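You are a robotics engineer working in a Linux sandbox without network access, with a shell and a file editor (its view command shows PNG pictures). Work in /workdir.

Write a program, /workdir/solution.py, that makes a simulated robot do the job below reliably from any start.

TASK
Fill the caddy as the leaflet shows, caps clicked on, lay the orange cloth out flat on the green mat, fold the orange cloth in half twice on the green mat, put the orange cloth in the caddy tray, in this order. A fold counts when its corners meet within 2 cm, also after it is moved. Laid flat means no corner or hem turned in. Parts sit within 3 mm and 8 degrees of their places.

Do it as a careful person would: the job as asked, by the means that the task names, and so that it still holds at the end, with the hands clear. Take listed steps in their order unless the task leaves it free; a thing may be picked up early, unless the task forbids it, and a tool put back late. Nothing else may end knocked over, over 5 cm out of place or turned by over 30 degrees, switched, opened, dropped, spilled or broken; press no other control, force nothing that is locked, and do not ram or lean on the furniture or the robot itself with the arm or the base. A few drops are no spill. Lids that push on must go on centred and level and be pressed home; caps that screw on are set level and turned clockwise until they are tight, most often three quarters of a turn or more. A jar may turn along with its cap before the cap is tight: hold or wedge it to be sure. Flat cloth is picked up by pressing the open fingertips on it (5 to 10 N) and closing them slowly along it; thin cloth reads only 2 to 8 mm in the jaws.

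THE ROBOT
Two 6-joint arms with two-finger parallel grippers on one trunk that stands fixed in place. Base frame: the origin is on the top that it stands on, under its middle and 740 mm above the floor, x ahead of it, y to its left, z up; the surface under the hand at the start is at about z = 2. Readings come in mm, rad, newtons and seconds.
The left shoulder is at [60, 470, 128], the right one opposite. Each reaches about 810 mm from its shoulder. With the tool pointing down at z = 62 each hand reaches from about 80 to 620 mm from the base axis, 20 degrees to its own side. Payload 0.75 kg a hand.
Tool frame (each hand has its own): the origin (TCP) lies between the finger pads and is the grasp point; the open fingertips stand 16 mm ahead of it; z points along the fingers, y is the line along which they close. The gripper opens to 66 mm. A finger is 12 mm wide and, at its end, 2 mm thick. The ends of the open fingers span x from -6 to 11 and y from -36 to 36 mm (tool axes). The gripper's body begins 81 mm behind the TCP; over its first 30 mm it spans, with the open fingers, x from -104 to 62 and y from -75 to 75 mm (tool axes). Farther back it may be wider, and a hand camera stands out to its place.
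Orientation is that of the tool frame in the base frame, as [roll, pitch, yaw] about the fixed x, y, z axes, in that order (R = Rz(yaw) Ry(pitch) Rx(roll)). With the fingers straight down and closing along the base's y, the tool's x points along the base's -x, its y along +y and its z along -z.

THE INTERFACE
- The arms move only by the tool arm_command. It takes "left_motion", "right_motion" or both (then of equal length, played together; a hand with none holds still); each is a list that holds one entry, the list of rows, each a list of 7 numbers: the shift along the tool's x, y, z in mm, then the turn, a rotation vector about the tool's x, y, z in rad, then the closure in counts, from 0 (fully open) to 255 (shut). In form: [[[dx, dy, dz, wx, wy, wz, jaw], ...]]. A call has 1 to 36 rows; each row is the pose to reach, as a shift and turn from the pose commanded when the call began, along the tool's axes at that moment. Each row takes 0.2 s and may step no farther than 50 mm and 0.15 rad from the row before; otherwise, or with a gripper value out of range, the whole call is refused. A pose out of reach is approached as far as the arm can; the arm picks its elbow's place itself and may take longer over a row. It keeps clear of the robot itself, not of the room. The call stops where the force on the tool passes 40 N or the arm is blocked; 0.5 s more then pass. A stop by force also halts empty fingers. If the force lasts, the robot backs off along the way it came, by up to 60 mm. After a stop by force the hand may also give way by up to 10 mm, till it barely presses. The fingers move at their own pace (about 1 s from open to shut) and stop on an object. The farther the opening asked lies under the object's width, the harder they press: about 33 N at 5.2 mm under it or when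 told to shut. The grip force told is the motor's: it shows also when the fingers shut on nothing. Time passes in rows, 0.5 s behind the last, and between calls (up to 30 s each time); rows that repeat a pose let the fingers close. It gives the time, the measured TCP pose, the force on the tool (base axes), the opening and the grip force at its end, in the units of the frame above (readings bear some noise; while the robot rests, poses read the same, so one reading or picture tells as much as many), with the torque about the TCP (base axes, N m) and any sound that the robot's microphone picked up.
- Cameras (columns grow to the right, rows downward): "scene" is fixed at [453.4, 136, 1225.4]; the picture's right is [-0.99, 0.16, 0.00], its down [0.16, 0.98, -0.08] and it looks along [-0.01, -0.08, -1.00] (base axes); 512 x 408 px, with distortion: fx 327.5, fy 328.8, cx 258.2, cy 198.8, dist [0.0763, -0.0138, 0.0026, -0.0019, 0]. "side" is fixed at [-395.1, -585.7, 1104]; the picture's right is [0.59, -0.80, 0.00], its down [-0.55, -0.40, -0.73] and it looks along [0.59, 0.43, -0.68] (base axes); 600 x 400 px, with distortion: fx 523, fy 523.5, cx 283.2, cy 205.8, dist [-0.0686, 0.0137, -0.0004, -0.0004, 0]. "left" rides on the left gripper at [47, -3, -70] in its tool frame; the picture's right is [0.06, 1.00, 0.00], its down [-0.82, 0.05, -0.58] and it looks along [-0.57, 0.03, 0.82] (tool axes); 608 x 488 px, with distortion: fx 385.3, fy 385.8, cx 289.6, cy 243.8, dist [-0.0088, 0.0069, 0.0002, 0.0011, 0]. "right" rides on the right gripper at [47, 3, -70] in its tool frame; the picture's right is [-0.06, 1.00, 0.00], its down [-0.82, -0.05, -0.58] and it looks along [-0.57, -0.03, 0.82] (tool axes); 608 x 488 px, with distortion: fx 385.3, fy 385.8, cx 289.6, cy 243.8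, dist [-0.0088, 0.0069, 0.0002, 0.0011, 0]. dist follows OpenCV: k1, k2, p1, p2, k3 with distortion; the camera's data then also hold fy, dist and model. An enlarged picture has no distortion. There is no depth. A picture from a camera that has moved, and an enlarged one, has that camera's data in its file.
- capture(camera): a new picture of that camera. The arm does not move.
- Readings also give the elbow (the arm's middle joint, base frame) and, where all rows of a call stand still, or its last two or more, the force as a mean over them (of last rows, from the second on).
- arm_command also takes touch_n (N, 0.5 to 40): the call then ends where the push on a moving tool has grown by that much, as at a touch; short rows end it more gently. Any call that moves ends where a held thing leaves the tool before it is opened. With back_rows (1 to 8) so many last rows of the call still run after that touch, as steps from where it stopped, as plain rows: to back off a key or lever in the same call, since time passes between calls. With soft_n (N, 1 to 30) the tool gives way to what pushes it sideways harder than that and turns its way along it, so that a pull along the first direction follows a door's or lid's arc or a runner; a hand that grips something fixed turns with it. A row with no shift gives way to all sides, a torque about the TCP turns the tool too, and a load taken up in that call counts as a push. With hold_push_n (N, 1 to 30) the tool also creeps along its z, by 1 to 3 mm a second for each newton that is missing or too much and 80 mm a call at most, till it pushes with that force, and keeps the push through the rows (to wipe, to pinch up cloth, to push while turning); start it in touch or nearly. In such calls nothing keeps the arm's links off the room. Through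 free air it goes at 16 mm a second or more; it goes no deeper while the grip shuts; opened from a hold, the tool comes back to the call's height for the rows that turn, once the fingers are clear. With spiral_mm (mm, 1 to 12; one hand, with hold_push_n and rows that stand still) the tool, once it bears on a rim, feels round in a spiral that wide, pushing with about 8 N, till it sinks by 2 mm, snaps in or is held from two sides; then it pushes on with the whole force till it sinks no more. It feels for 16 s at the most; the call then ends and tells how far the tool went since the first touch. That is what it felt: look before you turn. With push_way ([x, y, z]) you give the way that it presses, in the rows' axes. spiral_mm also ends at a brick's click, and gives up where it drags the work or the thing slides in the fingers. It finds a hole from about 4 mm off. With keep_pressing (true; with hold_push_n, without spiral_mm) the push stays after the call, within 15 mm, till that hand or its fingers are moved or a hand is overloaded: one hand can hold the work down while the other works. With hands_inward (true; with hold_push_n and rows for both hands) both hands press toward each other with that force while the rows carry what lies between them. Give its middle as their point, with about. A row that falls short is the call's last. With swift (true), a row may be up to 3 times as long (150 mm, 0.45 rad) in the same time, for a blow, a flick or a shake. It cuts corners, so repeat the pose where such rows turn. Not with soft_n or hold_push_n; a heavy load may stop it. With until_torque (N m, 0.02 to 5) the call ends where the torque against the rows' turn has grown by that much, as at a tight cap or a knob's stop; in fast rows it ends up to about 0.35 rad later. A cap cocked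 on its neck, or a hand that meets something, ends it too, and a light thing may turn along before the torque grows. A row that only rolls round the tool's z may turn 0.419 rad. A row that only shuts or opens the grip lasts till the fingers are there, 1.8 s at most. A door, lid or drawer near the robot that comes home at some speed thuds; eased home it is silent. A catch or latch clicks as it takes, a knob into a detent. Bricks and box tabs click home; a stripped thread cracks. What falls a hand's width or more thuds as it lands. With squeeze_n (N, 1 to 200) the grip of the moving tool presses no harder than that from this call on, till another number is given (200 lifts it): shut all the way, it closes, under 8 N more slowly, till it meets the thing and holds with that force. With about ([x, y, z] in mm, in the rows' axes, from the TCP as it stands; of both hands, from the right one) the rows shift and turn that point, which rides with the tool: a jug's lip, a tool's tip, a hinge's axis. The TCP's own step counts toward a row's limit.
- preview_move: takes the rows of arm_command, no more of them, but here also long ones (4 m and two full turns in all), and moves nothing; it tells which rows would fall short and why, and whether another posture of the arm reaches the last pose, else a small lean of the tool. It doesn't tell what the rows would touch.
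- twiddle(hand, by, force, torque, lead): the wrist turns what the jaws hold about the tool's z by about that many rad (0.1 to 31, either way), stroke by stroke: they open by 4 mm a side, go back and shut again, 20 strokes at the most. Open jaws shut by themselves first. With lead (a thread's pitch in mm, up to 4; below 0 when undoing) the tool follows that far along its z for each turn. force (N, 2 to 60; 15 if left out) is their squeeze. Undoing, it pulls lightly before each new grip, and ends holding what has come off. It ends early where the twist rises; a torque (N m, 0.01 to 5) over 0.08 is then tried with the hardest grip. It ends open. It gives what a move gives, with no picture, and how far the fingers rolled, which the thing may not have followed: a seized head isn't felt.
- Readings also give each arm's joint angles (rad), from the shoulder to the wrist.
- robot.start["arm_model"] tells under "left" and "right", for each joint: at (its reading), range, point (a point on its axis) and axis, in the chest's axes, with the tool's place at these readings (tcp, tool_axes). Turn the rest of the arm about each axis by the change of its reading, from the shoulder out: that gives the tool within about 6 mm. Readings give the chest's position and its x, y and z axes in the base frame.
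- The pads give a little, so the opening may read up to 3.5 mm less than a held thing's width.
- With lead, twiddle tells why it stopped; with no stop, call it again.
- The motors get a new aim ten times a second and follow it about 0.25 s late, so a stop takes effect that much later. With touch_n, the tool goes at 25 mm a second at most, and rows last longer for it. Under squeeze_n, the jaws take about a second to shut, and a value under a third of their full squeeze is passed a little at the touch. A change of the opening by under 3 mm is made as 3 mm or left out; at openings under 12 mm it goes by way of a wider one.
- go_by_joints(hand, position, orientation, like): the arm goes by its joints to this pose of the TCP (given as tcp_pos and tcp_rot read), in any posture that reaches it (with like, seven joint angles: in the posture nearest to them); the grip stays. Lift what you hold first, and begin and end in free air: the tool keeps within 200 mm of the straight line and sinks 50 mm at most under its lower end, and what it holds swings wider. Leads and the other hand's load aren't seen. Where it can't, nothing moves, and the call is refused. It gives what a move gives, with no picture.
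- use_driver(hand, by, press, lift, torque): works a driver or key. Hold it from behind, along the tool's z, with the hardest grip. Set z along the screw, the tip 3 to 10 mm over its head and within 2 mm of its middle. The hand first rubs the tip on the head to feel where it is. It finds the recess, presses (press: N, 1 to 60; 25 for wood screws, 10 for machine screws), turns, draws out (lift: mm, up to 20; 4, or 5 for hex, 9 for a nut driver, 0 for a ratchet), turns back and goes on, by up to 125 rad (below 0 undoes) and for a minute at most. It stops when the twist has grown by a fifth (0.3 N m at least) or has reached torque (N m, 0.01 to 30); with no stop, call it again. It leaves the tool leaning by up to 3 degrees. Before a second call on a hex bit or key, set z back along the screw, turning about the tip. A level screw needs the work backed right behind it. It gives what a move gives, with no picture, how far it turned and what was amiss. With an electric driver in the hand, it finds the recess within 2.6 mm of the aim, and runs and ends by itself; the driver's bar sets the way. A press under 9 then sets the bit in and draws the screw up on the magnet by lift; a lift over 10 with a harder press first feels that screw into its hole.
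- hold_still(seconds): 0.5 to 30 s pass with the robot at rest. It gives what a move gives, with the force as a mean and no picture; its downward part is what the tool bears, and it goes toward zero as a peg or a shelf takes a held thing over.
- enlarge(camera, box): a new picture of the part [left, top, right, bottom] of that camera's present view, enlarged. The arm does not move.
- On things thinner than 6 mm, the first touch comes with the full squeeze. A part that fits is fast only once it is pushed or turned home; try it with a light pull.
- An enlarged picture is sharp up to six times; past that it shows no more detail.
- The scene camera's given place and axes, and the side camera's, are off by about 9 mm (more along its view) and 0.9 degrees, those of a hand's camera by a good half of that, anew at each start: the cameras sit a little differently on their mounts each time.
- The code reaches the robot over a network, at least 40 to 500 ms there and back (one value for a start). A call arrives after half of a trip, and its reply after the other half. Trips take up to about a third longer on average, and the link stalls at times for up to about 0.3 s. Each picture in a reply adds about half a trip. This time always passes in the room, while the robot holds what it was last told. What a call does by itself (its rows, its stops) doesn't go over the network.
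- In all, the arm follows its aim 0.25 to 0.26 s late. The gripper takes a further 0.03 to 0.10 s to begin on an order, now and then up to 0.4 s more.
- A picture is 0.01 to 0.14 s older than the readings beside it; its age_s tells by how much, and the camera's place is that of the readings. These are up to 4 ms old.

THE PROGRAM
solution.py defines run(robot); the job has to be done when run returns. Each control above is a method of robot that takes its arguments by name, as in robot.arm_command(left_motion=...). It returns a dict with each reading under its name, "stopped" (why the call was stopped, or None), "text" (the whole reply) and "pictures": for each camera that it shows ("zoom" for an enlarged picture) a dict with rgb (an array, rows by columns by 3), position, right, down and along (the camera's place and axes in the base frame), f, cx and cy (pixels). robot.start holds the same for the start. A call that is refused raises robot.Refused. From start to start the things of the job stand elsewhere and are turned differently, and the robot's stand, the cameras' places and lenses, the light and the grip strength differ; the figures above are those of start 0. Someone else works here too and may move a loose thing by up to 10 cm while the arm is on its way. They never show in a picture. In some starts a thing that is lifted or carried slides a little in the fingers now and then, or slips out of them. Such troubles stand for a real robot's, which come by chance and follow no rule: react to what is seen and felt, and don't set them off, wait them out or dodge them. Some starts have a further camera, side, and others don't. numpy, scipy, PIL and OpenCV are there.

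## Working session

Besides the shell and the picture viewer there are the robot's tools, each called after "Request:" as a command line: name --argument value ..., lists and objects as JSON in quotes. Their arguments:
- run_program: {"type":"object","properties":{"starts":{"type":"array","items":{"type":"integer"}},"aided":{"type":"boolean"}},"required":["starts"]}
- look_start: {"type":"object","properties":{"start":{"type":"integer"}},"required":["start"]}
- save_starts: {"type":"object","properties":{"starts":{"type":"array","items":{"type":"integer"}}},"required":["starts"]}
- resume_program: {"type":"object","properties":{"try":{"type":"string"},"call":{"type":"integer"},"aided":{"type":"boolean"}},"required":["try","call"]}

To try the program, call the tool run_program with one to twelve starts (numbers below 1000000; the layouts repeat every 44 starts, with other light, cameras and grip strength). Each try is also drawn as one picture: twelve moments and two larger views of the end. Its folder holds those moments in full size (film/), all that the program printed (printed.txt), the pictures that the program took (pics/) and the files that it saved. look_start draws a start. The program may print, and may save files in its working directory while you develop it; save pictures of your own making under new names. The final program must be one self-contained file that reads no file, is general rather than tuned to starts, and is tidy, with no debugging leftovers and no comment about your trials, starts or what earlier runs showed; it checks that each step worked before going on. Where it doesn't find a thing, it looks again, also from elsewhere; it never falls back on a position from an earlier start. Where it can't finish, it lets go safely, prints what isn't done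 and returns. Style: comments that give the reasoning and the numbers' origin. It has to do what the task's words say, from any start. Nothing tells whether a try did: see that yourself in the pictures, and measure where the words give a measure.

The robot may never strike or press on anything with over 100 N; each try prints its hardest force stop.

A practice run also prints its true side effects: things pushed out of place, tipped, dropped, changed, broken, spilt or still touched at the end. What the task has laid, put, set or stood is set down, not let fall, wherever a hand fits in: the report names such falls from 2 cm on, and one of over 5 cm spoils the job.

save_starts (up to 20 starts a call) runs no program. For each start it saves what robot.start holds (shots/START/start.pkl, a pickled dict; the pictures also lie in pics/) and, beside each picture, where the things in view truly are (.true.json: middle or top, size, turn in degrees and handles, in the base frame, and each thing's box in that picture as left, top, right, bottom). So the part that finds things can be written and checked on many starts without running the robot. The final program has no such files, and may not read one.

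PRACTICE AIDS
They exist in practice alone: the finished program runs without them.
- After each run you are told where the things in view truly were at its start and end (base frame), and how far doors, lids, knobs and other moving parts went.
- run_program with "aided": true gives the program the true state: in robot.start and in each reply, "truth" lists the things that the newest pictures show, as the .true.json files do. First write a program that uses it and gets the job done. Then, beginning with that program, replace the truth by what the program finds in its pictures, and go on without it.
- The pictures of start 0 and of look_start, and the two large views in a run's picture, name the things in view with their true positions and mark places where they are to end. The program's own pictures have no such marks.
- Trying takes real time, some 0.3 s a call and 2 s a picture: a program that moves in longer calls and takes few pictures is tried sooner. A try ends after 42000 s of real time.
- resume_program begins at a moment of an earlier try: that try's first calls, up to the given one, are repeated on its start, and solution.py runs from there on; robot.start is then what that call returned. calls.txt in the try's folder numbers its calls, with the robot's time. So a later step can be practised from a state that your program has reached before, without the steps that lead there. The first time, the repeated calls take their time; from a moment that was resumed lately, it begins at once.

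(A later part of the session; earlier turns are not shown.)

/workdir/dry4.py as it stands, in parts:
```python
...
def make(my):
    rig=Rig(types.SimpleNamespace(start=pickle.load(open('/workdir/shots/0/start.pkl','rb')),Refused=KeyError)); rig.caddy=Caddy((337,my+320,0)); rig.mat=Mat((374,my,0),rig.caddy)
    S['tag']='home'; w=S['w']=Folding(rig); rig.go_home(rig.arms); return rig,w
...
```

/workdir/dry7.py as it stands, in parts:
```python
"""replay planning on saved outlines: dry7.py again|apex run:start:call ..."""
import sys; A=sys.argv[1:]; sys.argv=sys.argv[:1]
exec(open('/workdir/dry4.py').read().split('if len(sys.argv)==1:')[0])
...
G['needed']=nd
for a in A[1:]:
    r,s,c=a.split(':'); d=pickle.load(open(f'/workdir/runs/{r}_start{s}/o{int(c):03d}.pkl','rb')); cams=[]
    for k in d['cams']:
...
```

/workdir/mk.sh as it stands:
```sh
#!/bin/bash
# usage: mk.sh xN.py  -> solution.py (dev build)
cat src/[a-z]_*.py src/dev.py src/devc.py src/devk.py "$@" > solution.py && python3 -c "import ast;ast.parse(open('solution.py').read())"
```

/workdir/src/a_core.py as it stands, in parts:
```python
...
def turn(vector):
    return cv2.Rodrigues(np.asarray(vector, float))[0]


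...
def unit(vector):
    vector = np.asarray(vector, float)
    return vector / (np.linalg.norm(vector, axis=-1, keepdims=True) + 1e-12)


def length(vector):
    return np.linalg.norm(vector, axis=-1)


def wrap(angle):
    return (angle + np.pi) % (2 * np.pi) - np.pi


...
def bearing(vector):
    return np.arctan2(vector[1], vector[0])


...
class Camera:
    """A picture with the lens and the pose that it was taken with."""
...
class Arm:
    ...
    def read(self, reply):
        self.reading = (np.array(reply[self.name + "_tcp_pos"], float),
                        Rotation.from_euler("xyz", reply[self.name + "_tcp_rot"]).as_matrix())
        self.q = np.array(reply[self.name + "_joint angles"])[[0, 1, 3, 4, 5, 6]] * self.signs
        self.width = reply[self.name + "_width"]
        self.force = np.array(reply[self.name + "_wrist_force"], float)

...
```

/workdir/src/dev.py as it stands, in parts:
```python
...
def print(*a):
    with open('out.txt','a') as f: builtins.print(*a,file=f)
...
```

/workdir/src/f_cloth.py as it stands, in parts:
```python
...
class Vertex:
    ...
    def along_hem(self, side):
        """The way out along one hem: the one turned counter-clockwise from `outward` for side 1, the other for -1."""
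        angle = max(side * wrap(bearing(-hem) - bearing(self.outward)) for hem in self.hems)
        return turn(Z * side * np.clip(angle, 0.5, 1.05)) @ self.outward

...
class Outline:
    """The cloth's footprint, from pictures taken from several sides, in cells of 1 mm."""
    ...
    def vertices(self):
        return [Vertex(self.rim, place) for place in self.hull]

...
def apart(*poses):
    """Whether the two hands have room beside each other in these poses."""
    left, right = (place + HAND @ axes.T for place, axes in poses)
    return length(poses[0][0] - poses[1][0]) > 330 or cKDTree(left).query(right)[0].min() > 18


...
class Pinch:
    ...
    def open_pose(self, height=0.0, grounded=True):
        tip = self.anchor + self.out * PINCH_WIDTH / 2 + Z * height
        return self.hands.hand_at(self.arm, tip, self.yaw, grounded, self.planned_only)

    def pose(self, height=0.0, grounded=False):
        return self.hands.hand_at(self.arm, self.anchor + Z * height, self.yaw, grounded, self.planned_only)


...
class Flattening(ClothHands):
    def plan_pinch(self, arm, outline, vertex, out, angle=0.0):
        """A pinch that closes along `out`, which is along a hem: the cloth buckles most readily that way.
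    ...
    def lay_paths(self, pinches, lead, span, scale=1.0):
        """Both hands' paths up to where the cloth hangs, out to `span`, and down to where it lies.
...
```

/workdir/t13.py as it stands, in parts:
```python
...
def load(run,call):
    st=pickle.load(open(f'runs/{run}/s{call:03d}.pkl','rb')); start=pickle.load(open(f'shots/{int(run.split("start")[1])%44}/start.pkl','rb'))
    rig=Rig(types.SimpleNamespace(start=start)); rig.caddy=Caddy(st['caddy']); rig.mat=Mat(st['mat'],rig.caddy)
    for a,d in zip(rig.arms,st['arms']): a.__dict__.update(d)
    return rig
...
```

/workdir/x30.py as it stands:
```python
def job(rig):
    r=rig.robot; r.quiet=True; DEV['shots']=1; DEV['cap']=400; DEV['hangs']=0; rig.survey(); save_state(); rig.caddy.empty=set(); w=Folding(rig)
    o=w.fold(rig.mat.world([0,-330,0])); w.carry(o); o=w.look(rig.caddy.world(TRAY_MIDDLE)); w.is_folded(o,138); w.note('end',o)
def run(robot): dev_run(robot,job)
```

```bash
cd /workdir; cat src/c_rig.py; cat src/dev.py
```

```text
# ---------------------------------------------------------------------------
# The robot as a whole: moving its arms to true poses, and looking.
# ---------------------------------------------------------------------------

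ROW_TIME, ROWS_A_CALL = 0.2, 36
SHUT, FULL_WIDTH = 255, 66.0
# Views of a point from which an arm's errors can be told apart, as
# (heading away from the arm's own, lean, spin, distance).
CALIBRATION_VIEWS = [(0, 0.0, 0, 400), (0.45, 0.35, 0.3, 280), (0, 0.0, 0.9, 260), (0, 0.55, 0, 270),
                     (-0.45, 0.3, -0.3, 250), (0, 0.0, -0.9, 260)]


def jaw_for(width):
    return int(round(np.clip(SHUT * (1 - width / FULL_WIDTH), 0, SHUT)))


def jaw_steps(arm, count):
    """Even steps to the opening asked for.  Under 12 mm the gripper follows no small steps, so that part is one."""
    jaws = np.linspace(jaw_for(arm.width), arm.jaw, count + 1)[1:]
    return np.where(jaws > jaw_for(13), max(arm.jaw, jaw_for(13)), jaws)


class Rig:
    def __init__(self, robot):
        self.robot = robot
        self.left, self.right = Arm("left", robot.start), Arm("right", robot.start)
        self.arms = (self.left, self.right)
        self.fixed_cameras = [name for name in ("scene", "side") if name in robot.start["pictures"]]
        self.caddy = self.mat = self.landmarks = None
        self.surveyed, self.heard = False, []

    def rows_for(self, arm, poses):
        """What the joints have to read at each of these true poses."""
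        plan = [arm.joints_for(pose, 0.08) for pose in poses]
        if any(q is None for q in plan):
            raise Setback("the %s hand cannot reach %s" % (arm.name, poses[-1][0].round()))
        return plan

    def move(self, paths, speed=190.0, turning=0.55, jaws=None, rest=0, free=True, **options):
        """Takes each arm's tool through its list of true poses along straight lines, in step.

        Speed is in mm/s and turning in rad/s.  `free` says that nothing pushes on the tools, so
        that where they end tells of the joints' friction.
        """
        corners = {arm: [arm.target or arm.pose] + list(path) for arm, path in paths.items()}
        poses = {arm: [] for arm in paths}
        for k in range(len(next(iter(paths.values())))):
            seconds = max(max(length(c[k + 1][0] - c[k][0]) / speed,
                              length(turn_of(c[k][1].T @ c[k + 1][1])) / turning) for c in corners.values())
            count = max(1, int(np.ceil(seconds / ROW_TIME)))
            for arm, c in corners.items():
                poses[arm] += [between(c[k], c[k + 1], (n + 1) / count) for n in range(count)]
        plans = {arm: self.rows_for(arm, poses[arm] + poses[arm][-1:] * rest) for arm in paths}
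        for arm, path in paths.items():
            arm.target = path[-1]
        return self.play(plans, jaws, free, **options)

    def swing(self, goals, jaws=None):
        """Takes each arm to a true pose by turning its joints evenly, which no wrist can snag on."""
        ends = {arm: self.rows_for(arm, [pose])[0] for arm, pose in goals.items()}
        count = 1 + int(max(np.abs(q - arm.q).max() for arm, q in ends.items()) / 0.12)
        for arm, pose in goals.items():
            arm.target = pose
        return self.play({arm: list(np.linspace(arm.q, q, count + 1)[1:]) for arm, q in ends.items()}, jaws)

    def play(self, plans, jaws=None, free=True, **options):
        """Sends each arm through its list of joint readings; returns the last reply."""
        before = {arm: arm.q for arm in plans}
        for arm, jaw in (jaws or {}).items():
            arm.jaw = jaw
        steps = {arm: [(arm.forward(arm.q), arm.aim)] + [(arm.forward(q), arm.command_for(q)) for q in plan]
                 for arm, plan in plans.items()}
        rows = {arm: [] for arm in plans}
        for k in range(1, len(next(iter(steps.values())))):
            # A row may step 50 mm and 0.15 rad at the most; a longer one is cut up.
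            count = 1 + int(max(max(length(s[k][1][0] - s[k - 1][1][0]) / 48,
                                    length(turn_of(s[k - 1][1][1].T @ s[k][1][1])) / 0.135) for s in steps.values()))
            for arm, s in steps.items():
                rows[arm] += [tuple(between(a, b, (n + 1) / count) for a, b in zip(s[k - 1], s[k]))
                              for n in range(count)]
        first, total = 0, len(next(iter(rows.values())))
        while first < total:
            # Beyond 1.4 rad from a call's start, rotation vectors step farther than their turns do.
            last = first + 1
            while last < min(total, first + ROWS_A_CALL) and all(
                    length(turn_of(arm.aim[1].T @ rows[arm][last][1][1])) < 1.4 for arm in rows):
                last += 1
            reply = self.send({arm: rows[arm][first:last] for arm in rows}, **options)
            first = total if reply["stopped"] else last
        for arm in plans:
            if free and not reply["stopped"]:
                arm.learn(before[arm])
        return reply

    def send(self, rows, gradually=False, **options):
        """One call.  Rows are (reading expected, pose commanded) for each arm.

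        The fingers are told their new opening at once, or gradually over the rows.
        """
        motions = {}
        for arm, steps in rows.items():
            position, axes = arm.aim
            jaws = jaw_steps(arm, len(steps)) if gradually else [arm.jaw] * len(steps)
            motions[arm.name + "_motion"] = [[
                [*map(float, axes.T @ (aim[0] - position)), *map(float, turn_of(axes.T @ aim[1])), int(round(jaw))]
                for (_, aim), jaw in zip(steps, jaws)]]
        reply = self.robot.arm_command(**motions, **options)
        self.heard.append(str(reply.get("heard", "")))
        shortfalls = [float(mm) + 100 * float(rad) for mm, rad in re.findall(r"short by ([\d.]+) mm and ([\d.]+) rad", reply["text"])]
        if max(shortfalls, default=0) > 15 and not reply["stopped"] and any(
                np.abs(motion)[..., :6].max() > 1e-6 for motion in motions.values()):
            reply["stopped"] = "out of reach"
        for arm in self.arms:
            arm.read(reply)
        for arm, steps in rows.items():
            expected, arm.aim = steps[-1]
            if "is now the measured one" in (reply["stopped"] or "") and "touch_n" not in options:
                arm.aim = arm.reading
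            elif reply["stopped"]:
                # The robot has put the command where the tool got to, which only the readings tell.
                expected, aim = min(steps, key=lambda step: length(step[0][0] - arm.reading[0])
                                    + 100 * length(turn_of(step[0][1].T @ arm.reading[1])))
                arm.aim = (aim[0] + arm.reading[0] - expected[0], aim[1])
            elif "hold_push_n" in options:
                ahead = arm.aim[1] @ options.get("push_way", Z)
                arm.aim = (arm.aim[0] + ahead * (ahead @ (arm.reading[0] - expected[0])), arm.aim[1])
            else:
                continue
            arm.goal, arm.target, arm.aim_known = arm.q, None, False
        if reply["stopped"] and "touch_n" not in options and "spiral_mm" not in options:
            raise Setback("a move was stopped: " + reply["stopped"])
        return reply

    def stay(self, jaws, rows=1, **options):
        """Works the fingers and leaves the commanded poses as they are."""
        for arm, jaw in jaws.items():
            arm.jaw = jaw
        return self.send({arm: [(arm.reading, arm.aim)] * rows for arm in jaws}, **options)

    def settle(self, arms, within=1.5, tries=3):
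        """Repeats the last pose until the tools stand that near to it."""
        for _ in range(tries):
            off = [arm for arm in arms if length(arm.pose[0] - arm.target[0]) > within]
            if not off:
                return
            for arm in off:
                arm.goal = arm.q
            self.move({arm: [arm.target] for arm in off})

    def ease_in(self, arm, pose):
        """Comes down on a pose from 20 mm above it, and returns the picture taken there.

        Every joint gets a run-up well beyond its friction, always from the same side.  So the tool
        ends within about half a millimetre of where it did the time before.
        """
        q, above = self.rows_for(arm, [pose, raised(pose, 20)])
        above = np.where(np.abs(q - above) < 0.002, q, above)
        # What the way down lacks of that is made up beforehand, up there, where nothing is near.
        extra = np.where(q > above, 1, -1) * np.maximum(0.012 + FRICTION - np.abs(q - above), 0)
        arm.target = pose
        self.play({arm: [above] + [above - share * extra for share in (1, 1, 0.5)]
                   + list(np.linspace(above, q, 6))}, free=False)
        return self.picture(arm)

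    def ease_on(self, arm, depth):
        """Goes straight down from where the tool is.  Joints that would barely move are left stuck."""
        change = self.rows_for(arm, [raised(arm.pose, -depth)])[0] - arm.q
        shares = np.linspace(0, 1, 4 + int(depth / 6))[1:]
        self.play({arm: [arm.goal + share * change * (np.abs(change) > 0.0015) for share in shares]}, free=False)
        arm.target = None

    def picture(self, arm):
        """A picture from the hand's camera, with the pose that the camera truly has."""
        picture = self.robot.capture(camera=arm.name)["pictures"][arm.name]
        if arm.gains is None:
            arm.gains = white_balance(picture["rgb"])
        camera = Camera(picture, arm.gains)
        arm.read_camera(camera)
        camera = camera.placed(*arm.eye(arm.pose))
        camera.fingers = finger_cover(camera, arm.pose, arm.width) < 0
        return camera

    def learn_from(self, arm, camera):
        """Refines the arm's errors by the landmarks in its newest picture, and places that anew."""
        span, slack = (0.14, 15) if not arm.sightings else (0.05, 8) if len(arm.sightings) < 4 else (0.012, 3)
        seen = Sighting(camera, self.landmarks, span, slack)
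        if seen.good:
            arm.sightings.append((arm.q, seen))
            calibrate(self.arms, self.landmarks, 0.01 if self.surveyed else 100)
        return camera.placed(*arm.eye(arm.pose))

    def look(self, arm):
        return self.learn_from(arm, self.picture(arm))

    def view_of(self, arm, point, aside=0.0, lean=0.0, spin=0.0, distance=300.0, high=0.2):
        """The tool's pose that shows the point `high` rad above the picture's middle, clear of the fingers."""
        axes = tool_axes(arm.heading(point) + aside, lean, spin)
        sight = axes @ arm.mount[1] @ unit([0, -np.tan(high), 1])
        return np.asarray(point) - distance * sight - axes @ arm.mount[0], axes

    def home(self, arm):
        """A pose above the table in front of the arm's shoulder, out of the other arm's way."""
        inward = -np.sign(arm.shoulder[1])
        return at_height(arm.shoulder + 250 * level(0.3 * inward), 280), tool_axes(0.3 * inward)

    def fix_aim(self, arm):
        """Makes the commanded pose known: rows go from it, and go_by_joints alone sets it outright."""
        arm.goal = arm.q
        aim = arm.command_for(arm.q)
        try:
            reply = self.robot.go_by_joints(hand=arm.name, position=aim[0].tolist(),
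                                            orientation=Rotation.from_matrix(aim[1]).as_euler("xyz").tolist(),
                                            like=np.insert(arm.q * arm.signs, 2, 0).tolist())
        except self.robot.Refused:
            return
        arm.read(reply)
        arm.aim, arm.aim_known, arm.goal, arm.target = aim, not reply["stopped"], arm.q, None

    def rise(self, arms, height=240):
        """Lifts the hands straight up, as near to this height as they can."""
        paths = {}
        for arm in arms:
            place, axes = arm.pose
            poses = [(at_height(place, max(place[2], z)), axes) for z in np.arange(height, 0, -20)]
            paths[arm] = [next((pose for pose in poses if arm.reaches(pose)), arm.pose)]
            arm.target = None
        self.move(paths, free=False)

    def go_home(self, arms):
        self.rise(arms)
        for arm in arms:
            self.fix_aim(arm)
        self.swing({arm: self.home(arm) for arm in arms})

    def find_station(self, rough):
        """Finds caddy and mat with the left hand's camera.  The caddy so found anchors the frame."""
        for view in CALIBRATION_VIEWS:
            self.swing({self.left: self.view_of(self.left, at_height(rough.place, 10) - 30 * Y, *view[:3], 400)})
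            camera = self.picture(self.left)
            self.caddy = find_caddy(camera)
            seen = self.caddy and Sighting(camera, [self.caddy], 0.1, 25)
            self.mat = seen and seen.good and find_mat(seen.camera, self.caddy)
            if self.mat:
                self.mat.loose, self.landmarks = 8.0, [self.caddy, self.mat]
                self.learn_from(self.left, camera)
                return
        raise Trouble("the caddy and the mat were not found")

    def survey(self):
        """Finds the mat and the caddy, and calibrates both arms on them."""
        self.go_home(self.arms)
        for name in self.fixed_cameras:
            picture = self.robot.capture(camera=name)["pictures"][name]
            rough = find_caddy(Camera(picture, white_balance(picture["rgb"])))
            if rough:
                break
        else:
            raise Trouble("no fixed camera shows the caddy")
        self.find_station(rough)
        for arm in self.arms:
            # The caddy has the most edges; where it is out of reach, the arm's side of the mat serves.
            middle = self.mat.world([0, np.sign(arm.shoulder[1]) * 130, 0])
            point = self.caddy.world([90, -50, 10]) if arm is self.left else self.mat.world([60, 90, 0])
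            pictures = []
            for target in (point, middle, self.mat.world([0, 0, 0])):
                for view in CALIBRATION_VIEWS[len(arm.sightings) == 1:]:
                    poses = [self.view_of(arm, place, *view) for place in (target, middle)]
                    self.swing({arm: poses[0] if arm.reaches(poses[0], 0.6) else poses[1]})
                    pictures.append(self.look(arm).rgb)
                # The last view is of the mat alone, against which the black fingertips stand out.
                self.swing({arm: self.view_of(arm, middle, 0, 0.15, 0, 300)})
                camera = self.picture(arm)
                arm.tips = find_tips(arm, pictures + [camera.rgb])
                self.learn_from(arm, camera)
                if len(arm.sightings) >= 5 and arm.tips is not None:
                    break
            else:
                raise Trouble("the %s hand's camera could not be calibrated" % arm.name)
            self.swing({arm: self.home(arm)})
            self.mat.loose = 0.5
        # The caddy is loose: from here on it is tracked, and only the mat still serves for calibration.
        self.surveyed = self.caddy.stale = True
        self.caddy = self.mat.caddy = Caddy(self.caddy.place)


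# ---- dev only ----
import builtins, pickle, time, traceback
np.set_printoptions(suppress=True,linewidth=200,precision=1)
def print(*a):
    with open('out.txt','a') as f: builtins.print(*a,file=f)
class Spy:
    def __init__(s,robot):
        s._r=robot; s.start=robot.start; s.Refused=robot.Refused; s.log=[]; s.t0=time.time(); s.last=robot.start; s.truth={}; s.npic=0; s.quiet=False
        s.note(robot.start); s.my=s.truth['green mat']['top'][1] if 'green mat' in s.truth else None
    def note(s,r):
        T=r.get('truth') or []
        for t in (T['things'] if isinstance(T,dict) else T): s.truth[t['name']]=t
    def __getattr__(s,k):
        f=getattr(s._r,k)
        def g(**kw):
            r=f(**kw); s.note(r)
            d={a:v for a,v in r.items() if a!='pictures'}; d.update(call=k,kw=kw,wall=time.time()-s.t0); s.log.append(d)
            if 'time_s' in r: s.last=r
            if k=='go_by_joints' and not s.quiet: print(f"  #{len(s.log)} t={r['time_s']} gbj {kw['hand']}",np.array(r[kw['hand']+'_tcp_pos'])-kw['position'],r['stopped'])
            if k=='arm_command' and not s.quiet:
                o={a:v for a,v in kw.items() if 'motion' not in a}
                for h in ('left','right'):
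                    if h+'_motion' in kw:
                        arm=getattr(DEV['rig'],h); arm.read(r); p=arm.pose[0]; m=kw[h+'_motion'][0]
                        print(f"  #{len(s.log)} t={r['time_s']} w={time.time()-s.t0:.0f} {h[0]} n={len(m)} jaw={m[-1][6]} p={p} err={(p-arm.target[0]) if arm.target else ''} F={r[h+'_wrist_force']} wd={r[h+'_width']} {o or ''}")
            if r.get('stopped'): print(f'     #{len(s.log)} TEXT',r['stopped'][:160])
            if 'heard' in r: print(f'     #{len(s.log)} SOUND',r['heard'])
            return r
        return g
DEV={}
def tw(p):
    """true base frame -> my frame"""
    rig=DEV['rig']; return rig.mat.world(np.array(p,float)-[374,rig.robot.my,0])
def tcloth(tag=''):
    c=DEV['rig'].robot.truth['orange cloth']; C=tw(c['own_corners'])
    if tag: print('  CLOTH',tag,C.round().astype(int).tolist(),c['lies_open'],c['top_z'])
    return C
def film(name,P,half=260):
    rig=DEV['rig']; r=rig.robot
    if name not in rig.fixed_cameras: return
    c=Camera(r.start['pictures'][name]); u=c.project(np.array(P,float)); k=half*c.focus[0]/c.depth(P); H,W=c.rgb.shape[:2]
    r.enlarge(camera=name,box=[int(v) for v in (max(0,u[0]-k*W/H),max(0,u[1]-k),min(W,u[0]+k*W/H),min(H,u[1]+k))])
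_lf=Rig.learn_from
def _learn_from(self,arm,camera):
    n=len(arm.sightings); c=_lf(self,arm,camera)
    if len(arm.sightings)>n:
        s=arm.sightings[-1][1]; d=s.change[:3]+np.cross(s.change[3:6],arm.pose[0]-s.camera.position)
        print(f'  #{len(self.robot.log)} sight {arm.name} n={s.count} share={s.share:.2f} tip moved {d} rot {length(s.change[3:6])*57.3:.2f}')
    else: print(f'  #{len(self.robot.log)} no sighting {arm.name}')
    return c
Rig.learn_from=_learn_from
def dev_run(robot,job):
    spy=Spy(robot); rig=DEV['rig']=Rig(spy)
    try: job(rig)
    except Exception: print(traceback.format_exc())
    finally: pickle.dump(spy.log,open('log.pkl','wb'))
def save_outline(o,tag,marks=()):
    """plan picture of an outline + its cameras, for offline work"""
    C=tcloth(); n=len(DEV['rig'].robot.log)+DEV.get('base',0); save_state()
    pickle.dump(dict(cams=[{k:v for k,v in c.__dict__.items() if k!="smooth"} for c in o.cameras],around=o.origin+330,C=C,mat=DEV['rig'].mat.place,tag=tag,marks=marks),open(f'o{n:03d}.pkl','wb'))
def save_state():
    rig=DEV['rig']; keep=lambda o,drop:{k:v for k,v in o.__dict__.items() if k not in drop}
    pickle.dump(dict(arms=[dict(keep(a,('sightings','lens')),sightings=[(q,dict(equations=s.equations,places=s.places,pose=(s.camera.position,s.camera.axes))) for q,s in a.sightings]) for a in rig.arms],
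        mat=rig.mat.place,anchor=rig.landmarks[0].place,caddy=rig.caddy.place,empty=rig.caddy.empty,my=rig.robot.my,truth=rig.robot.truth),open(f's{len(rig.robot.log)+DEV.get("base",0):03d}.pkl','wb'))
def resume_run(robot,job,run,call):
    import types
    st=pickle.load(open(f'/workdir/runs/{run}/s{call:03d}.pkl','rb')); start=pickle.load(open(f'/workdir/shots/{int(run.split("start")[1])%44}/start.pkl','rb'))
    spy=Spy(robot); spy.start=start; spy.truth=st['truth']; spy.my=st['my']; rig=DEV['rig']=Rig(spy); DEV['base']=call
    rig.caddy=Caddy(st['caddy']); rig.caddy.empty=st['empty']; rig.mat=Mat(st['mat'],rig.caddy); rig.mat.loose=.5; rig.surveyed=True; an=Caddy(st.get('anchor',st['caddy'])); an.stale=True; rig.landmarks=[an,rig.mat]
    for a,d in zip(rig.arms,st['arms']):
        a.__dict__.update(d); a.gains=d.get('gains'); a.sightings=[(q,types.SimpleNamespace(equations=s['equations'],places=s['places'],camera=a.lens.placed(*s['pose']))) for q,s in d['sightings']]
    try: job(rig)
    except Exception: print(traceback.format_exc())
    finally: pickle.dump(spy.log,open('log.pkl','wb'))
```

```bash
cd /workdir; ./mk.sh x30.py; V=1 python3 dry7.py again 055:14:77 055:14:133 055:14:242 055:22:95 051:38:95 053:2:83 053:26:95 2>&1 | head -60; V=1 python3 dry7.py apex 055:38:67 055:38:229 055:2:264 055:10:154 054:2:103 054:2:159 054:9:71 2>&1 | head -50
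```

```text
055:14:77
     no: lay_again 
  -> False 0.0s
055:14:133
  -> False 0.0s
055:14:242
     no: lay_again 
     no: lay_again 
  -> False 0.0s
055:22:95
  -> False 0.0s
051:38:95
     no: lay_again 
     no: lay_again 
  -> False 0.0s
053:2:83
     no: lay_again 
  -> False 0.0s
053:26:95
     no: lay_again 
     no: lay_again 
  -> False 0.0s
055:38:67
    apex 0.4 c0:5/0.4
     no: take_apex 
  TROUBLE apex apex 0.4 a hand has no room there [36, 24, 2166, 13, 2038] return _n(p)
055:38:229
    apex 3.9 c3:26/3.9
     no: take_apex 
  TROUBLE apex apex 3.9 a hand has no room there [36, 24, 2166, 13, 2038] return _n(p)
055:2:264
    apex 1.3 c3:8/1.3
    shut [('l', [410.0, 44.0], 'lean 0.26', 'q5 0.0'), ('r', [318.0, -118.0], 'lean 0.00', 'q5 0.1')]
055:10:154
    apex 0.8 c2:10/0.8
    shut [('l', [413.0, 42.0], 'lean 0.50', 'q5 0.3'), ('r', [324.0, -113.0], 'lean 0.00', 'q5 -0.3')]
054:2:103
    apex 1.0 c2:8/1.0
    shut [('l', [431.0, 44.0], 'lean 0.01', 'q5 0.2'), ('r', [298.0, -155.0], 'lean 0.00', 'q5 0.1')]
054:2:159
    apex 0.6 c2:7/0.6
    shut [('l', [407.0, 43.0], 'lean 0.00', 'q5 -0.2'), ('r', [282.0, -121.0], 'lean 0.00', 'q5 0.1')]
054:9:71
    apex 0.5 c2:2/0.5
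    shut [('l', [423.0, 48.0], 'lean 0.00', 'q5 0.2'), ('r', [291.0, -134.0], 'lean 0.00', 'q5 -0.1')]
```

```bash
cd /workdir; cat dry4.py; cat pl2.py; cat src/a_core.py | sed -n 130,310p
```

```text
"""kinematic dry run of the cloth work on synthetic pictures: python3 dry4.py [rims]"""
import sys,os,types,builtins,pickle,time,traceback
src=open('/workdir/solution.py').read(); G={}; exec(src,G); globals().update(G); print=builtins.print; G['print']=print
os.makedirs('/tmp/dry',exist_ok=True); os.chdir('/tmp/dry'); S={}
def play(self,plans,jaws=None,free=True,**o):
    for arm,plan in plans.items():
        Q=np.array([arm.q]+list(plan)); st=np.abs(np.diff(Q,axis=0)).max(); arm.q=arm.goal=Q[-1]; g=[S['w'].gap(arm.truly(q)) for q in Q[1:]]
        if Q[1:,2].min()<.5 or np.abs(Q[1:,4]).min()<.2 or st>.35 or (min(g)<6 and S['tag'] not in('pinched','in')):
            print('  WARN',S['tag'],arm.name,(arm.truly(Q[1+np.argmin(g)])[0]).round(),'elbow %.2f pitch %.2f step %.2f gap %.0f'%(Q[1:,2].min(),np.abs(Q[1:,4]).min(),st,min(g)))
    from scipy.spatial import cKDTree
    n=len(next(iter(plans.values()))); d=999
    for k in range(n):
        P=[a.truly(plans[a][k] if a in plans else a.q) for a in self.arms]
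        if length(P[0][0]-P[1][0])<400:
            P=[p[0]+HAND@p[1].T for p in P]; d=min(d,cKDTree(P[0]).query(P[1])[0].min())
    if d<15: print('  HANDS',S['tag'],round(d))
    return dict(stopped=None,text='')
def picture(s,a):
    c=a.lens.placed(*a.eye(a.pose)); im=np.zeros((488,608,3),np.uint8); im[:]=(70,150,90); cv2.fillPoly(im,[c.project(S['poly'][c.depth(S['poly'])>30]).astype(np.int32)],(220,130,40)); c.rgb=im; c.fingers=np.zeros((488,608),bool); return c
def send(s,rows,**k):
    for a,r in rows.items():
        if 'push_way' in k and abs((a.aim[1]@k['push_way'])[2])<.5: continue
    return dict(stopped=None,text='')
Arm.width=property(lambda s:2.,lambda s,v:None); Rig.play=play; Rig.send=send; Rig.fix_aim=lambda s,a:None; Rig.settle=lambda *a,**k:None; Rig.picture=picture; Rig.look=picture
def note(s,tag,o=None,pair=()):
    S['tag']=tag[:12]
    if pair: S['pair']=tag+' '+' '.join('c%d:%.0f/%.2f'%(np.argmin(length(S['C']-v.place)),length(S['C']-v.place).min(),v.belief) for v in pair)
ClothHands.note=note; ClothHands.shot=lambda s,t,*a:note(s,t)
def rect(c,u,a,b):
    v=np.cross(Z,u); K=[c+u*a/2*i+v*b/2*j for i,j in((1,1),(1,-1),(-1,-1),(-1,1),(1,1))]; return np.vstack([np.linspace(K[k],K[k+1],30) for k in range(4)])
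def make(my):
    rig=Rig(types.SimpleNamespace(start=pickle.load(open('/workdir/shots/0/start.pkl','rb')),Refused=KeyError)); rig.caddy=Caddy((337,my+320,0)); rig.mat=Mat((374,my,0),rig.caddy)
    S['tag']='home'; w=S['w']=Folding(rig); rig.go_home(rig.arms); return rig,w
def attempt(name,f):
    S['tag']=name
    try: f()
    except Trouble as e: print("  TROUBLE",name,S["tag"],e,[f.lineno for f in traceback.extract_tb(e.__traceback__)],traceback.extract_tb(e.__traceback__)[-2].line[:90])
if len(sys.argv)==1:
  for my in (-40,-90,-140):
    rig,w=make(my)
    for dx,a in ((0,0),(18,.12),(-18,-.12)):
        print(my,dx,a); S['poly']=rect(w.spot+dx*X,level(a),276,276); S['C']=S['poly'][:120:30]; o=w.look(w.spot)
        for sg in (1,-1): attempt('stroke%d'%sg,lambda:w.stroke(o,sg,36))
        attempt('fold1',lambda:w.fold_first(o)); attempt('letgo',w.let_go)
        attempt('lay',lambda:w.lay(o,w.plan_lay(o,w.vertices(o)))); attempt('trail',lambda:w.trail(o,w.vertices(o))); w.tried=[]; w.released=[]; w.led=None
else:
  for f,rim,V,area,C,tag in pickle.load(open('/workdir/cache_o.pkl','rb')):
    rig,w=make(round(pickle.load(open('/workdir/'+f,'rb'))['mat'][1]/50+.8)*50-40); S['poly']=rim; S['C']=C; S['pair']='trail'; o=w.look(rim.mean(0)); t=time.time(); vs=w.vertices(o)
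    pp=area>22000 and w.plan_lay(o,vs); print(f[5:-4].replace('_start',':'),area//1000,S['pair'],'%.1fs'%(time.time()-t) if time.time()-t>2 else '')
    attempt('go',lambda:w.lay(o,pp) if pp else w.trail(o,vs))
# pl2.py RUN start:call,call ... : plan views of chosen outlines -> v/a.png
from plan import *
ims=[];lab=[]
for a in sys.argv[2:]:
    s,cs=a.split(':')
    for c in cs.split(','): ims.append(show(f'runs/{sys.argv[1]}_start{s}/o{int(c):03d}.pkl',int(os.environ.get('HALF',170)))); lab.append(f'{s} {c}')
w=int(os.environ.get('W',340)); mont(ims,'v/a.png',int(os.environ.get('COLS',5)),w,w,lab)
# ---------------------------------------------------------------------------
# One arm: its kinematics, and how the truth and the command differ from its readings.
# ---------------------------------------------------------------------------

# Shoulder to elbow, elbow to wrist, wrist to TCP, the upper arm's kink and the joints' ranges,
# all from robot.start["arm_model"].  Joints: waist, shoulder, elbow, roll, pitch, roll.
UPPER_ARM, FOREARM, WRIST, KINK = 305.9, 300.0, 199.7, 0.1956
LOWEST = np.array([-3.0, -1.78, 0.20, -3.0, 0.05, -3.0])
HIGHEST = np.array([3.0, 1.21, 3.05, 3.0, 2.15, 3.0])
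FLANGE = np.array([[0, 0, 1], [0, 1, 0], [-1, 0, 0.0]])
# A soft joint stops short of its command: by its give times the arm's weight on it (rad per
# kg m) and by its friction (rad).  Both are first guesses; Arm.learn() refines them.
GIVE = np.array([0, -0.018, -0.027, -0.3, 0, 0])
FRICTION = np.array([0.005, 0.010, 0.0105, 0.0035, 0.006, 0.007])
# How much each joint yields to a torque, against the others.
SOFTNESS = np.array([1, 1, 1.5, 4, 4, 4])
# How far each error of an arm is to be expected from zero.  The task's text gives "some
# millimetres and 2 to 6 degrees" at the tool, and 5 mm and half a degree for a hand's camera.
ERROR_SPREAD = np.r_[0.015, [0.03] * 5,     # the joints' zeros
                     0.05, 0.05, 0.1, 0.1,  # bending under weight, shoulder to wrist pitch
                     4, 4, 4, 0.01, 0.01,   # the foot's place and tilt
                     [3.5] * 3, [0.006] * 3]  # the camera on its mount


class Arm:
    def __init__(self, name, start):
        self.name = name
        self.shoulder = np.array(start["arm_model"][name]["point"][1], float) + [0, 0, start["chest position"][2]]
        self.errors = np.zeros(len(ERROR_SPREAD))
        # The left arm is the right one's mirror image, so three of its joints count backwards.
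        self.signs = np.array([-1, 1, 1, -1, 1, -1]) if name == "left" else np.ones(6)
        self.jaw = 0
        self.read(start)
        self.way = np.zeros(6)
        self.lead = np.array([-FRICTION, 0 * FRICTION, FRICTION])
        self.goal = self.q
        self.aim = self.forward(self.q + GIVE * self.weight(self.q))
        self.aim_known = False
        self.target = None
        # The camera's mount as the task's text gives it: pitched by 35 degrees, rolled by 0.06 rad.
        roll = turn(Z * (-0.06 if name == "left" else 0.06))
        self.mount = (roll @ [47.0, 0, -70.0], roll @ turn(-Y * np.radians(35)) @ turn(Z * np.pi / 2))
        self.lens = Camera(start["pictures"][name])
        self.sightings, self.tips, self.gains = [], None, None

    def read(self, reply):
        self.reading = (np.array(reply[self.name + "_tcp_pos"], float),
                        Rotation.from_euler("xyz", reply[self.name + "_tcp_rot"]).as_matrix())
        self.q = np.array(reply[self.name + "_joint angles"])[[0, 1, 3, 4, 5, 6]] * self.signs
        self.width = reply[self.name + "_width"]
        self.force = np.array(reply[self.name + "_wrist_force"], float)

    def links(self, q):
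        """The tool's pose, and each joint's axis and a point on it."""
        waist = turn(Z * q[0])
        upper = waist @ turn(Y * (q[1] + KINK - np.pi / 2))
        fore = upper @ turn(Y * (q[2] - KINK))
        rolled = fore @ turn(X * q[3])
        hand = rolled @ turn(Y * q[4]) @ turn(X * q[5])
        elbow = self.shoulder + UPPER_ARM * upper[:, 0]
        wrist = elbow + FOREARM * fore[:, 0]
        return ((wrist + WRIST * hand[:, 0], hand @ FLANGE),
                np.array([Z, waist[:, 1], waist[:, 1], fore[:, 0], rolled[:, 1], hand[:, 0]]),
                np.array([self.shoulder, self.shoulder, elbow, wrist, wrist, wrist]))

    def forward(self, q):
        return self.links(q)[0]

    def inverse(self, pose):
        """The joints for a pose, with the wrist bent the way that it starts; None out of reach."""
        position, axes = pose
        wrist = position - WRIST * axes[:, 2] - self.shoulder
        cosine = (wrist @ wrist - UPPER_ARM ** 2 - FOREARM ** 2) / (2 * UPPER_ARM * FOREARM)
        if abs(cosine) > 1.04:
            return None
        bend = np.arccos(np.clip(cosine, -1, 1))
        rise = (np.arctan2(wrist[2], np.hypot(wrist[0], wrist[1]))
                + np.arctan2(FOREARM * np.sin(bend), UPPER_ARM + FOREARM * np.cos(bend)))
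        m = (turn(Z * bearing(wrist)) @ turn(Y * (bend - rise))).T @ axes @ FLANGE.T
        return np.array([bearing(wrist), np.pi / 2 - rise - KINK, bend + KINK, np.arctan2(m[1, 0], -m[2, 0]),
                         np.arccos(np.clip(m[0, 0], -1, 1)), np.arctan2(m[0, 1], m[0, 2])])

    def weight(self, q):
        """The arm's weight as a moment about each joint (kg m), from rough masses of its links."""
        (position, axes), joint_axes, points = self.links(q)
        centres = np.array([(points[1] + points[2]) / 2, (points[2] + points[3]) / 2, points[3],
                            position - 90 * axes[:, 2]])
        masses = np.array([1.0, 0.9, 0.3, 0.8]) * (np.array([2, 3, 5, 6]) > np.arange(6)[:, None])
        arms = masses @ centres - masses.sum(1)[:, None] * points
        return (arms[:, 0] * joint_axes[:, 1] - arms[:, 1] * joint_axes[:, 0]) / 1000

    def joint_errors(self, q):
        return self.errors[:6] + np.r_[0, self.errors[6:10], 0] * self.weight(q)

    def truly(self, q):
        """Where the tool truly is when the joints read q."""
        position, axes = self.forward(q + self.joint_errors(q))
        tilt = turn([self.errors[13], self.errors[14], 0])
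        return self.shoulder + self.errors[10:13] + tilt @ (position - self.shoulder), tilt @ axes

    def joints_for(self, pose, slack=0.0):
        """What the joints have to read for the tool to be truly at this pose; None out of reach.

        A joint that would pass its end by less than `slack` stays at that end.
        """
        tilt = turn([self.errors[13], self.errors[14], 0]).T
        true_q = self.inverse((self.shoulder + tilt @ (pose[0] - self.shoulder - self.errors[10:13]), tilt @ pose[1]))
        if true_q is None:
            return None
        q = true_q - self.joint_errors(true_q - self.errors[:6])
        return np.clip(q, LOWEST, HIGHEST) if np.all((q > LOWEST - slack) & (q < HIGHEST + slack)) else None

    def reaches(self, pose, elbow=0.45):
        """Whether the pose can be had with elbow and wrist bent; straight, they fall short of commands."""
        q = self.joints_for(pose)
        return q is not None and q[2] > elbow and q[4] > 0.22

    def follows(self, poses):
        """Whether the tool can go through these poses along straight lines, with no joint passing its end."""
        plan = [self.joints_for(between(a, b, share), 0.05) for a, b in zip(poses, poses[1:]) for share in np.linspace(0, 1, 7)]
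        return all(q is not None for q in plan) and np.abs(np.diff(plan, axis=0)).max() < 1.2

    def read_camera(self, camera):
        """A picture's own pose is free of the readings' noise, so it gives the joints best."""
        axes = camera.axes @ self.mount[1].T
        q = self.inverse((camera.position - axes @ self.mount[0], axes))
        if q is not None and np.abs(q - self.q).max() < 0.1:
            self.q = q

    def true_mount(self, errors=None):
        errors = self.errors if errors is None else errors
        return self.mount[0] + errors[15:18], turn(errors[18:21]) @ self.mount[1]

    def eye(self, pose):
        """The hand camera's pose when the tool is at this one."""
        offset, axes = self.true_mount()
        return pose[0] + pose[1] @ offset, pose[1] @ axes

    def eye_slopes(self, q):
        """How the hand camera shifts and turns with each of the arm's errors, as columns."""
        pose, joint_axes, points = self.links(q + self.joint_errors(q))
        eye, none = self.eye(pose)[0], np.zeros((3, 3))
        joints = np.c_[np.cross(joint_axes, eye - points), joint_axes].T
        tilts = np.c_[np.cross([X, Y], eye - self.shoulder), [X, Y]].T
        return np.c_[joints, (joints * self.weight(q))[:, 1:5], np.r_[np.eye(3), none], tilts,
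                     np.r_[pose[1], none], np.r_[none, pose[1]]]

    @property
    def pose(self):
        return self.truly(self.q)

    def heading(self, point):
        return bearing(np.asarray(point)[:2] - self.shoulder[:2])

    def sinking_way(self):
        """The way to shift the command so that the soft joints press straight down and don't wander."""
        (position, _), joint_axes, points = self.links(self.q)
        slopes = np.cross(joint_axes, position - points)
        # Friction holds part of the load, so that about 0.7 of the springs' give shows.
        return unit(0.7 * unit(-(SOFTNESS * slopes[:, 2]) @ slopes) - 0.3 * Z)

    def command_for(self, q):
        """The pose to command so that the joints go on to q, given the way that each goes."""
        change = q - self.goal
        self.way = np.where(np.abs(change) > 3e-4, np.sign(change), self.way)
        self.goal = np.where(np.abs(change) > 3e-4, q, self.goal)
        self.aim_q = q + GIVE * self.weight(q) + self.lead[self.way.astype(int) + 1, np.arange(6)]
        return self.forward(self.aim_q)

    def learn(self, start_q):
        """After a free move: what is left to the goal corrects the command or the joints' leads."""
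        short = self.goal - self.q
        if not self.aim_known:
            # Pressing shifts the command by an amount that isn't told, but doesn't turn it.
            self.aim = (self.aim[0] + self.reading[0] - self.forward(self.goal)[0], self.aim[1])
            self.aim_known = True
        elif np.abs(short).max() < 0.04:
            moved = np.abs(self.q - start_q) > 0.001
            self.lead[self.way.astype(int) + 1, np.arange(6)] += 0.6 * short * moved
            usual = np.outer([-1, 0, 1], FRICTION)
            self.lead = usual + np.clip(self.lead - usual, -0.015, 0.015)
```

```bash
cd /workdir; cat > t50.py <<'E'
import sys; A=sys.argv[1:]; sys.argv=sys.argv[:1]+['again']
exec(open('/workdir/dry7.py').read().split('for a in A[1:]')[0].replace("A=sys.argv[1:]; ",""))
for a in A:
    r,s,c=a.split(':'); d=pickle.load(open(f'/workdir/runs/{r}_start{s}/o{int(c):03d}.pkl','rb')); cams=[]
    for k in d['cams']:
        m=Camera.__new__(Camera); m.fingers=np.zeros((488,608),bool); m.__dict__.update(k); cams.append(m)
    o=Outline(cams,d['around']); rig,w=make(round(d['mat'][1]/50+.8)*50-40); print(a,'area %.2f'%(o.area/276**2),d['C'][:,:2].round().astype(int).tolist())
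    for pair in itertools.permutations(o.vertices(),2):
        line=pair[0].place-pair[1].place; angle,aside=wrap(bearing(w.left_way)-bearing(line)),np.cross(Z,unit(line)); aside*=np.sign((pair[0].place-o.middle)@aside)
        b=((o.rim-pair[0].place)@aside).max()
        if 225<length(line)<290 and abs(angle)<2.0 and max(v.flaw for v in pair)<2.3 and b<20:
            print('  ',pair[0].place[:2].round(),pair[1].place[:2].round(),'ang %.2f flaws %.1f %.1f beyond %.0f'%(angle,pair[0].flaw,pair[1].flaw,b))
            for hems in ((1,1),(-1,1),(1,-1),(-1,-1)):
                P=[w.plan_pinch(arm,o,v,v.along_hem(sd),angle) for arm,v,sd in zip(rig.arms,pair,np.sign(np.cross(unit(line),aside)[2])*np.array([1,-1])*hems)]
                res=[bool(p) for p in P]
                if all(P):
                    res.append([int(apart(*poses)) for poses in itertools.product(*((p.open_pose(), p.pose(0, True), p.open_pose(110, False)) for p in P))])
                    lead = w.along * np.sign(turn(Z * angle) @ aside @ w.along)
                    try: w.lay_paths(P,lead,length(P[0].anchor-P[1].anchor)); res.append('path ok')
                    except Setback as e: res.append('path no')
                print('      ',hems,res)
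E
python3 t50.py 055:14:77 055:14:133 055:14:242 055:22:95 051:38:95 053:2:83 053:26:95 | head -80
```

```text
055:14:77 area 0.56 [[333, 39], [435, -120], [287, -170], [315, 99]]
   [316.  97.] [ 289. -168.] ang 0.10 flaws 1.7 0.3 beyond 7
       (1, 1) [True, True, [1, 0, 1, 1, 0, 1, 1, 1, 1], 'path no']
       (-1, 1) [True, True, [1, 1, 1, 1, 1, 1, 1, 1, 1], 'path ok']
       (1, -1) [True, True, [1, 1, 1, 1, 1, 1, 1, 1, 1], 'path ok']
       (-1, -1) [True, True, [1, 1, 1, 1, 1, 1, 1, 1, 1], 'path ok']
055:14:133 area 0.79 [[162, 22], [415, 35], [411, -201], [163, -172]]
   [173.  42.] [416.  32.] ang -1.53 flaws 1.6 2.2 beyond 4
       (1, 1) [True, True, [1, 1, 1, 1, 1, 1, 1, 1, 1], 'path ok']
       (-1, 1) [True, True, [1, 1, 1, 1, 1, 1, 1, 1, 1], 'path ok']
       (1, -1) [True, True, [1, 0, 1, 1, 0, 1, 1, 1, 0], 'path no']
       (-1, -1) [True, True, [1, 1, 1, 1, 0, 1, 1, 1, 1], 'path no']
   [416.  32.] [173.  42.] ang 1.61 flaws 2.2 1.6 beyond 4
       (1, 1) [True, True, [0, 0, 1, 0, 0, 1, 1, 1, 0], 'path no']
       (-1, 1) [True, True, [1, 1, 1, 0, 0, 1, 1, 1, 0], 'path no']
       (1, -1) [True, True, [1, 0, 1, 0, 0, 1, 1, 1, 0], 'path no']
       (-1, -1) [True, True, [1, 1, 1, 1, 0, 1, 1, 1, 1], 'path no']
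   [416.  32.] [ 413. -211.] ang 0.01 flaws 2.2 0.7 beyond 16
       (1, 1) [True, True, [0, 0, 1, 0, 0, 1, 1, 1, 0], 'path no']
       (-1, 1) [True, True, [1, 1, 1, 0, 0, 1, 1, 1, 1], 'path no']
       (1, -1) [True, True, [0, 0, 1, 0, 0, 1, 1, 1, 1], 'path no']
       (-1, -1) [True, True, [1, 1, 1, 0, 0, 1, 1, 1, 1], 'path no']
055:14:242 area 0.67 [[172, 51], [418, 27], [418, -129], [218, -135]]
   [174.  51.] [409.  34.] ang -1.50 flaws 1.1 2.1 beyond 5
       (1, 1) [True, True, [0, 0, 1, 0, 0, 1, 1, 1, 0], 'path no']
       (-1, 1) [True, True, [0, 1, 1, 0, 0, 1, 1, 1, 0], 'path no']
       (1, -1) [True, True, [1, 0, 1, 1, 0, 1, 1, 1, 0], 'path no']
       (-1, -1) [True, True, [1, 1, 1, 1, 0, 1, 1, 1, 1], 'path no']
   [174.  51.] [423.  25.] ang -1.47 flaws 1.1 1.9 beyond 7
       (1, 1) [True, True, [0, 0, 1, 0, 0, 1, 1, 1, 0], 'path no']
       (-1, 1) [True, True, [0, 1, 1, 0, 0, 1, 1, 1, 0], 'path no']
       (1, -1) [True, True, [1, 0, 1, 1, 0, 1, 1, 1, 0], 'path no']
       (-1, -1) [True, True, [1, 1, 1, 1, 0, 1, 1, 1, 1], 'path no']
   [409.  34.] [174.  51.] ang 1.64 flaws 2.1 1.1 beyond 5
       (1, 1) [True, True, [0, 0, 1, 0, 0, 1, 1, 1, 0], 'path no']
       (-1, 1) [True, True, [1, 1, 1, 0, 0, 1, 1, 1, 1], 'path no']
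       (1, -1) [True, True, [1, 0, 1, 0, 0, 1, 1, 1, 0], 'path no']
       (-1, -1) [True, True, [1, 1, 1, 1, 0, 1, 1, 1, 1], 'path no']
   [423.  25.] [174.  51.] ang 1.67 flaws 1.9 1.1 beyond 7
       (1, 1) [True, True, [0, 0, 1, 0, 0, 1, 1, 1, 0], 'path no']
       (-1, 1) [True, True, [1, 1, 1, 0, 0, 1, 1, 1, 1], 'path no']
       (1, -1) [True, True, [1, 0, 1, 0, 0, 1, 1, 1, 0], 'path no']
       (-1, -1) [True, True, [1, 1, 1, 1, 0, 1, 1, 1, 1], 'path no']
055:22:95 area 0.56 [[163, -179], [412, -115], [272, 18], [245, 80]]
   [ 166. -179.] [ 411. -114.] ang -1.83 flaws 1.6 0.5 beyond 18
       (1, 1) [True, True, [1, 1, 1, 1, 1, 1, 1, 1, 1], 'path ok']
       (-1, 1) [True, True, [1, 1, 1, 0, 0, 1, 1, 1, 1], 'path no']
       (1, -1) [True, True, [1, 1, 1, 1, 1, 1, 1, 1, 1], 'path no']
       (-1, -1) [True, True, [0, 0, 1, 0, 0, 1, 1, 1, 1], 'path no']
   [ 411. -114.] [ 166. -179.] ang 1.31 flaws 0.5 1.6 beyond 18
       (1, 1) [False, True]
       (-1, 1) [True, True, [1, 1, 1, 1, 0, 1, 1, 1, 1], 'path no']
       (1, -1) [False, True]
       (-1, -1) [True, True, [0, 0, 1, 0, 0, 1, 1, 1, 0], 'path no']
051:38:95 area 0.65 [[346, -145], [453, -198], [179, -242], [174, -2]]
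   [ 453. -195.] [ 182. -242.] ang 1.40 flaws 0.7 0.9 beyond 4
       (1, 1) [False, True]
       (-1, 1) [False, True]
       (1, -1) [False, True]
       (-1, -1) [False, True]
   [ 182. -242.] [ 453. -195.] ang -1.74 flaws 0.9 0.7 beyond 4
       (1, 1) [False, True]
       (-1, 1) [False, True]
       (1, -1) [False, True]
       (-1, -1) [False, True]
053:2:83 area 0.43 [[156, -198], [262, -278], [255, -511], [308, -250]]
   [ 320. -253.] [ 253. -511.] ang 0.25 flaws 0.9 1.1 beyond 12
       (1, 1) [False, True]
       (-1, 1) [False, True]
       (1, -1) [False, True]
       (-1, -1) [False, True]
053:26:95 area 0.84 [[198, -176], [399, -195], [451, 55], [177, 78]]
   [179.  78.] [452.  52.] ang -1.48 flaws 0.5 1.2 beyond 7
       (1, 1) [True, True, [0, 0, 1, 0, 0, 1, 1, 1, 0], 'path no']
       (-1, 1) [True, True, [0, 0, 1, 0, 0, 1, 1, 1, 1], 'path no']
       (1, -1) [True, True, [1, 1, 1, 1, 1, 1, 1, 1, 1], 'path no']
       (-1, -1) [True, True, [1, 1, 1, 1, 1, 1, 1, 1, 1], 'path no']
   [179.  78.] [ 201. -182.] ang -0.08 flaws 0.5 1.9 beyond 20
       (1, 1) [True, True, [1, 0, 1, 1, 0, 1, 1, 1, 1], 'path no']
       (-1, 1) [True, True, [1, 1, 1, 1, 1, 1, 1, 1, 1], 'path ok']
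```

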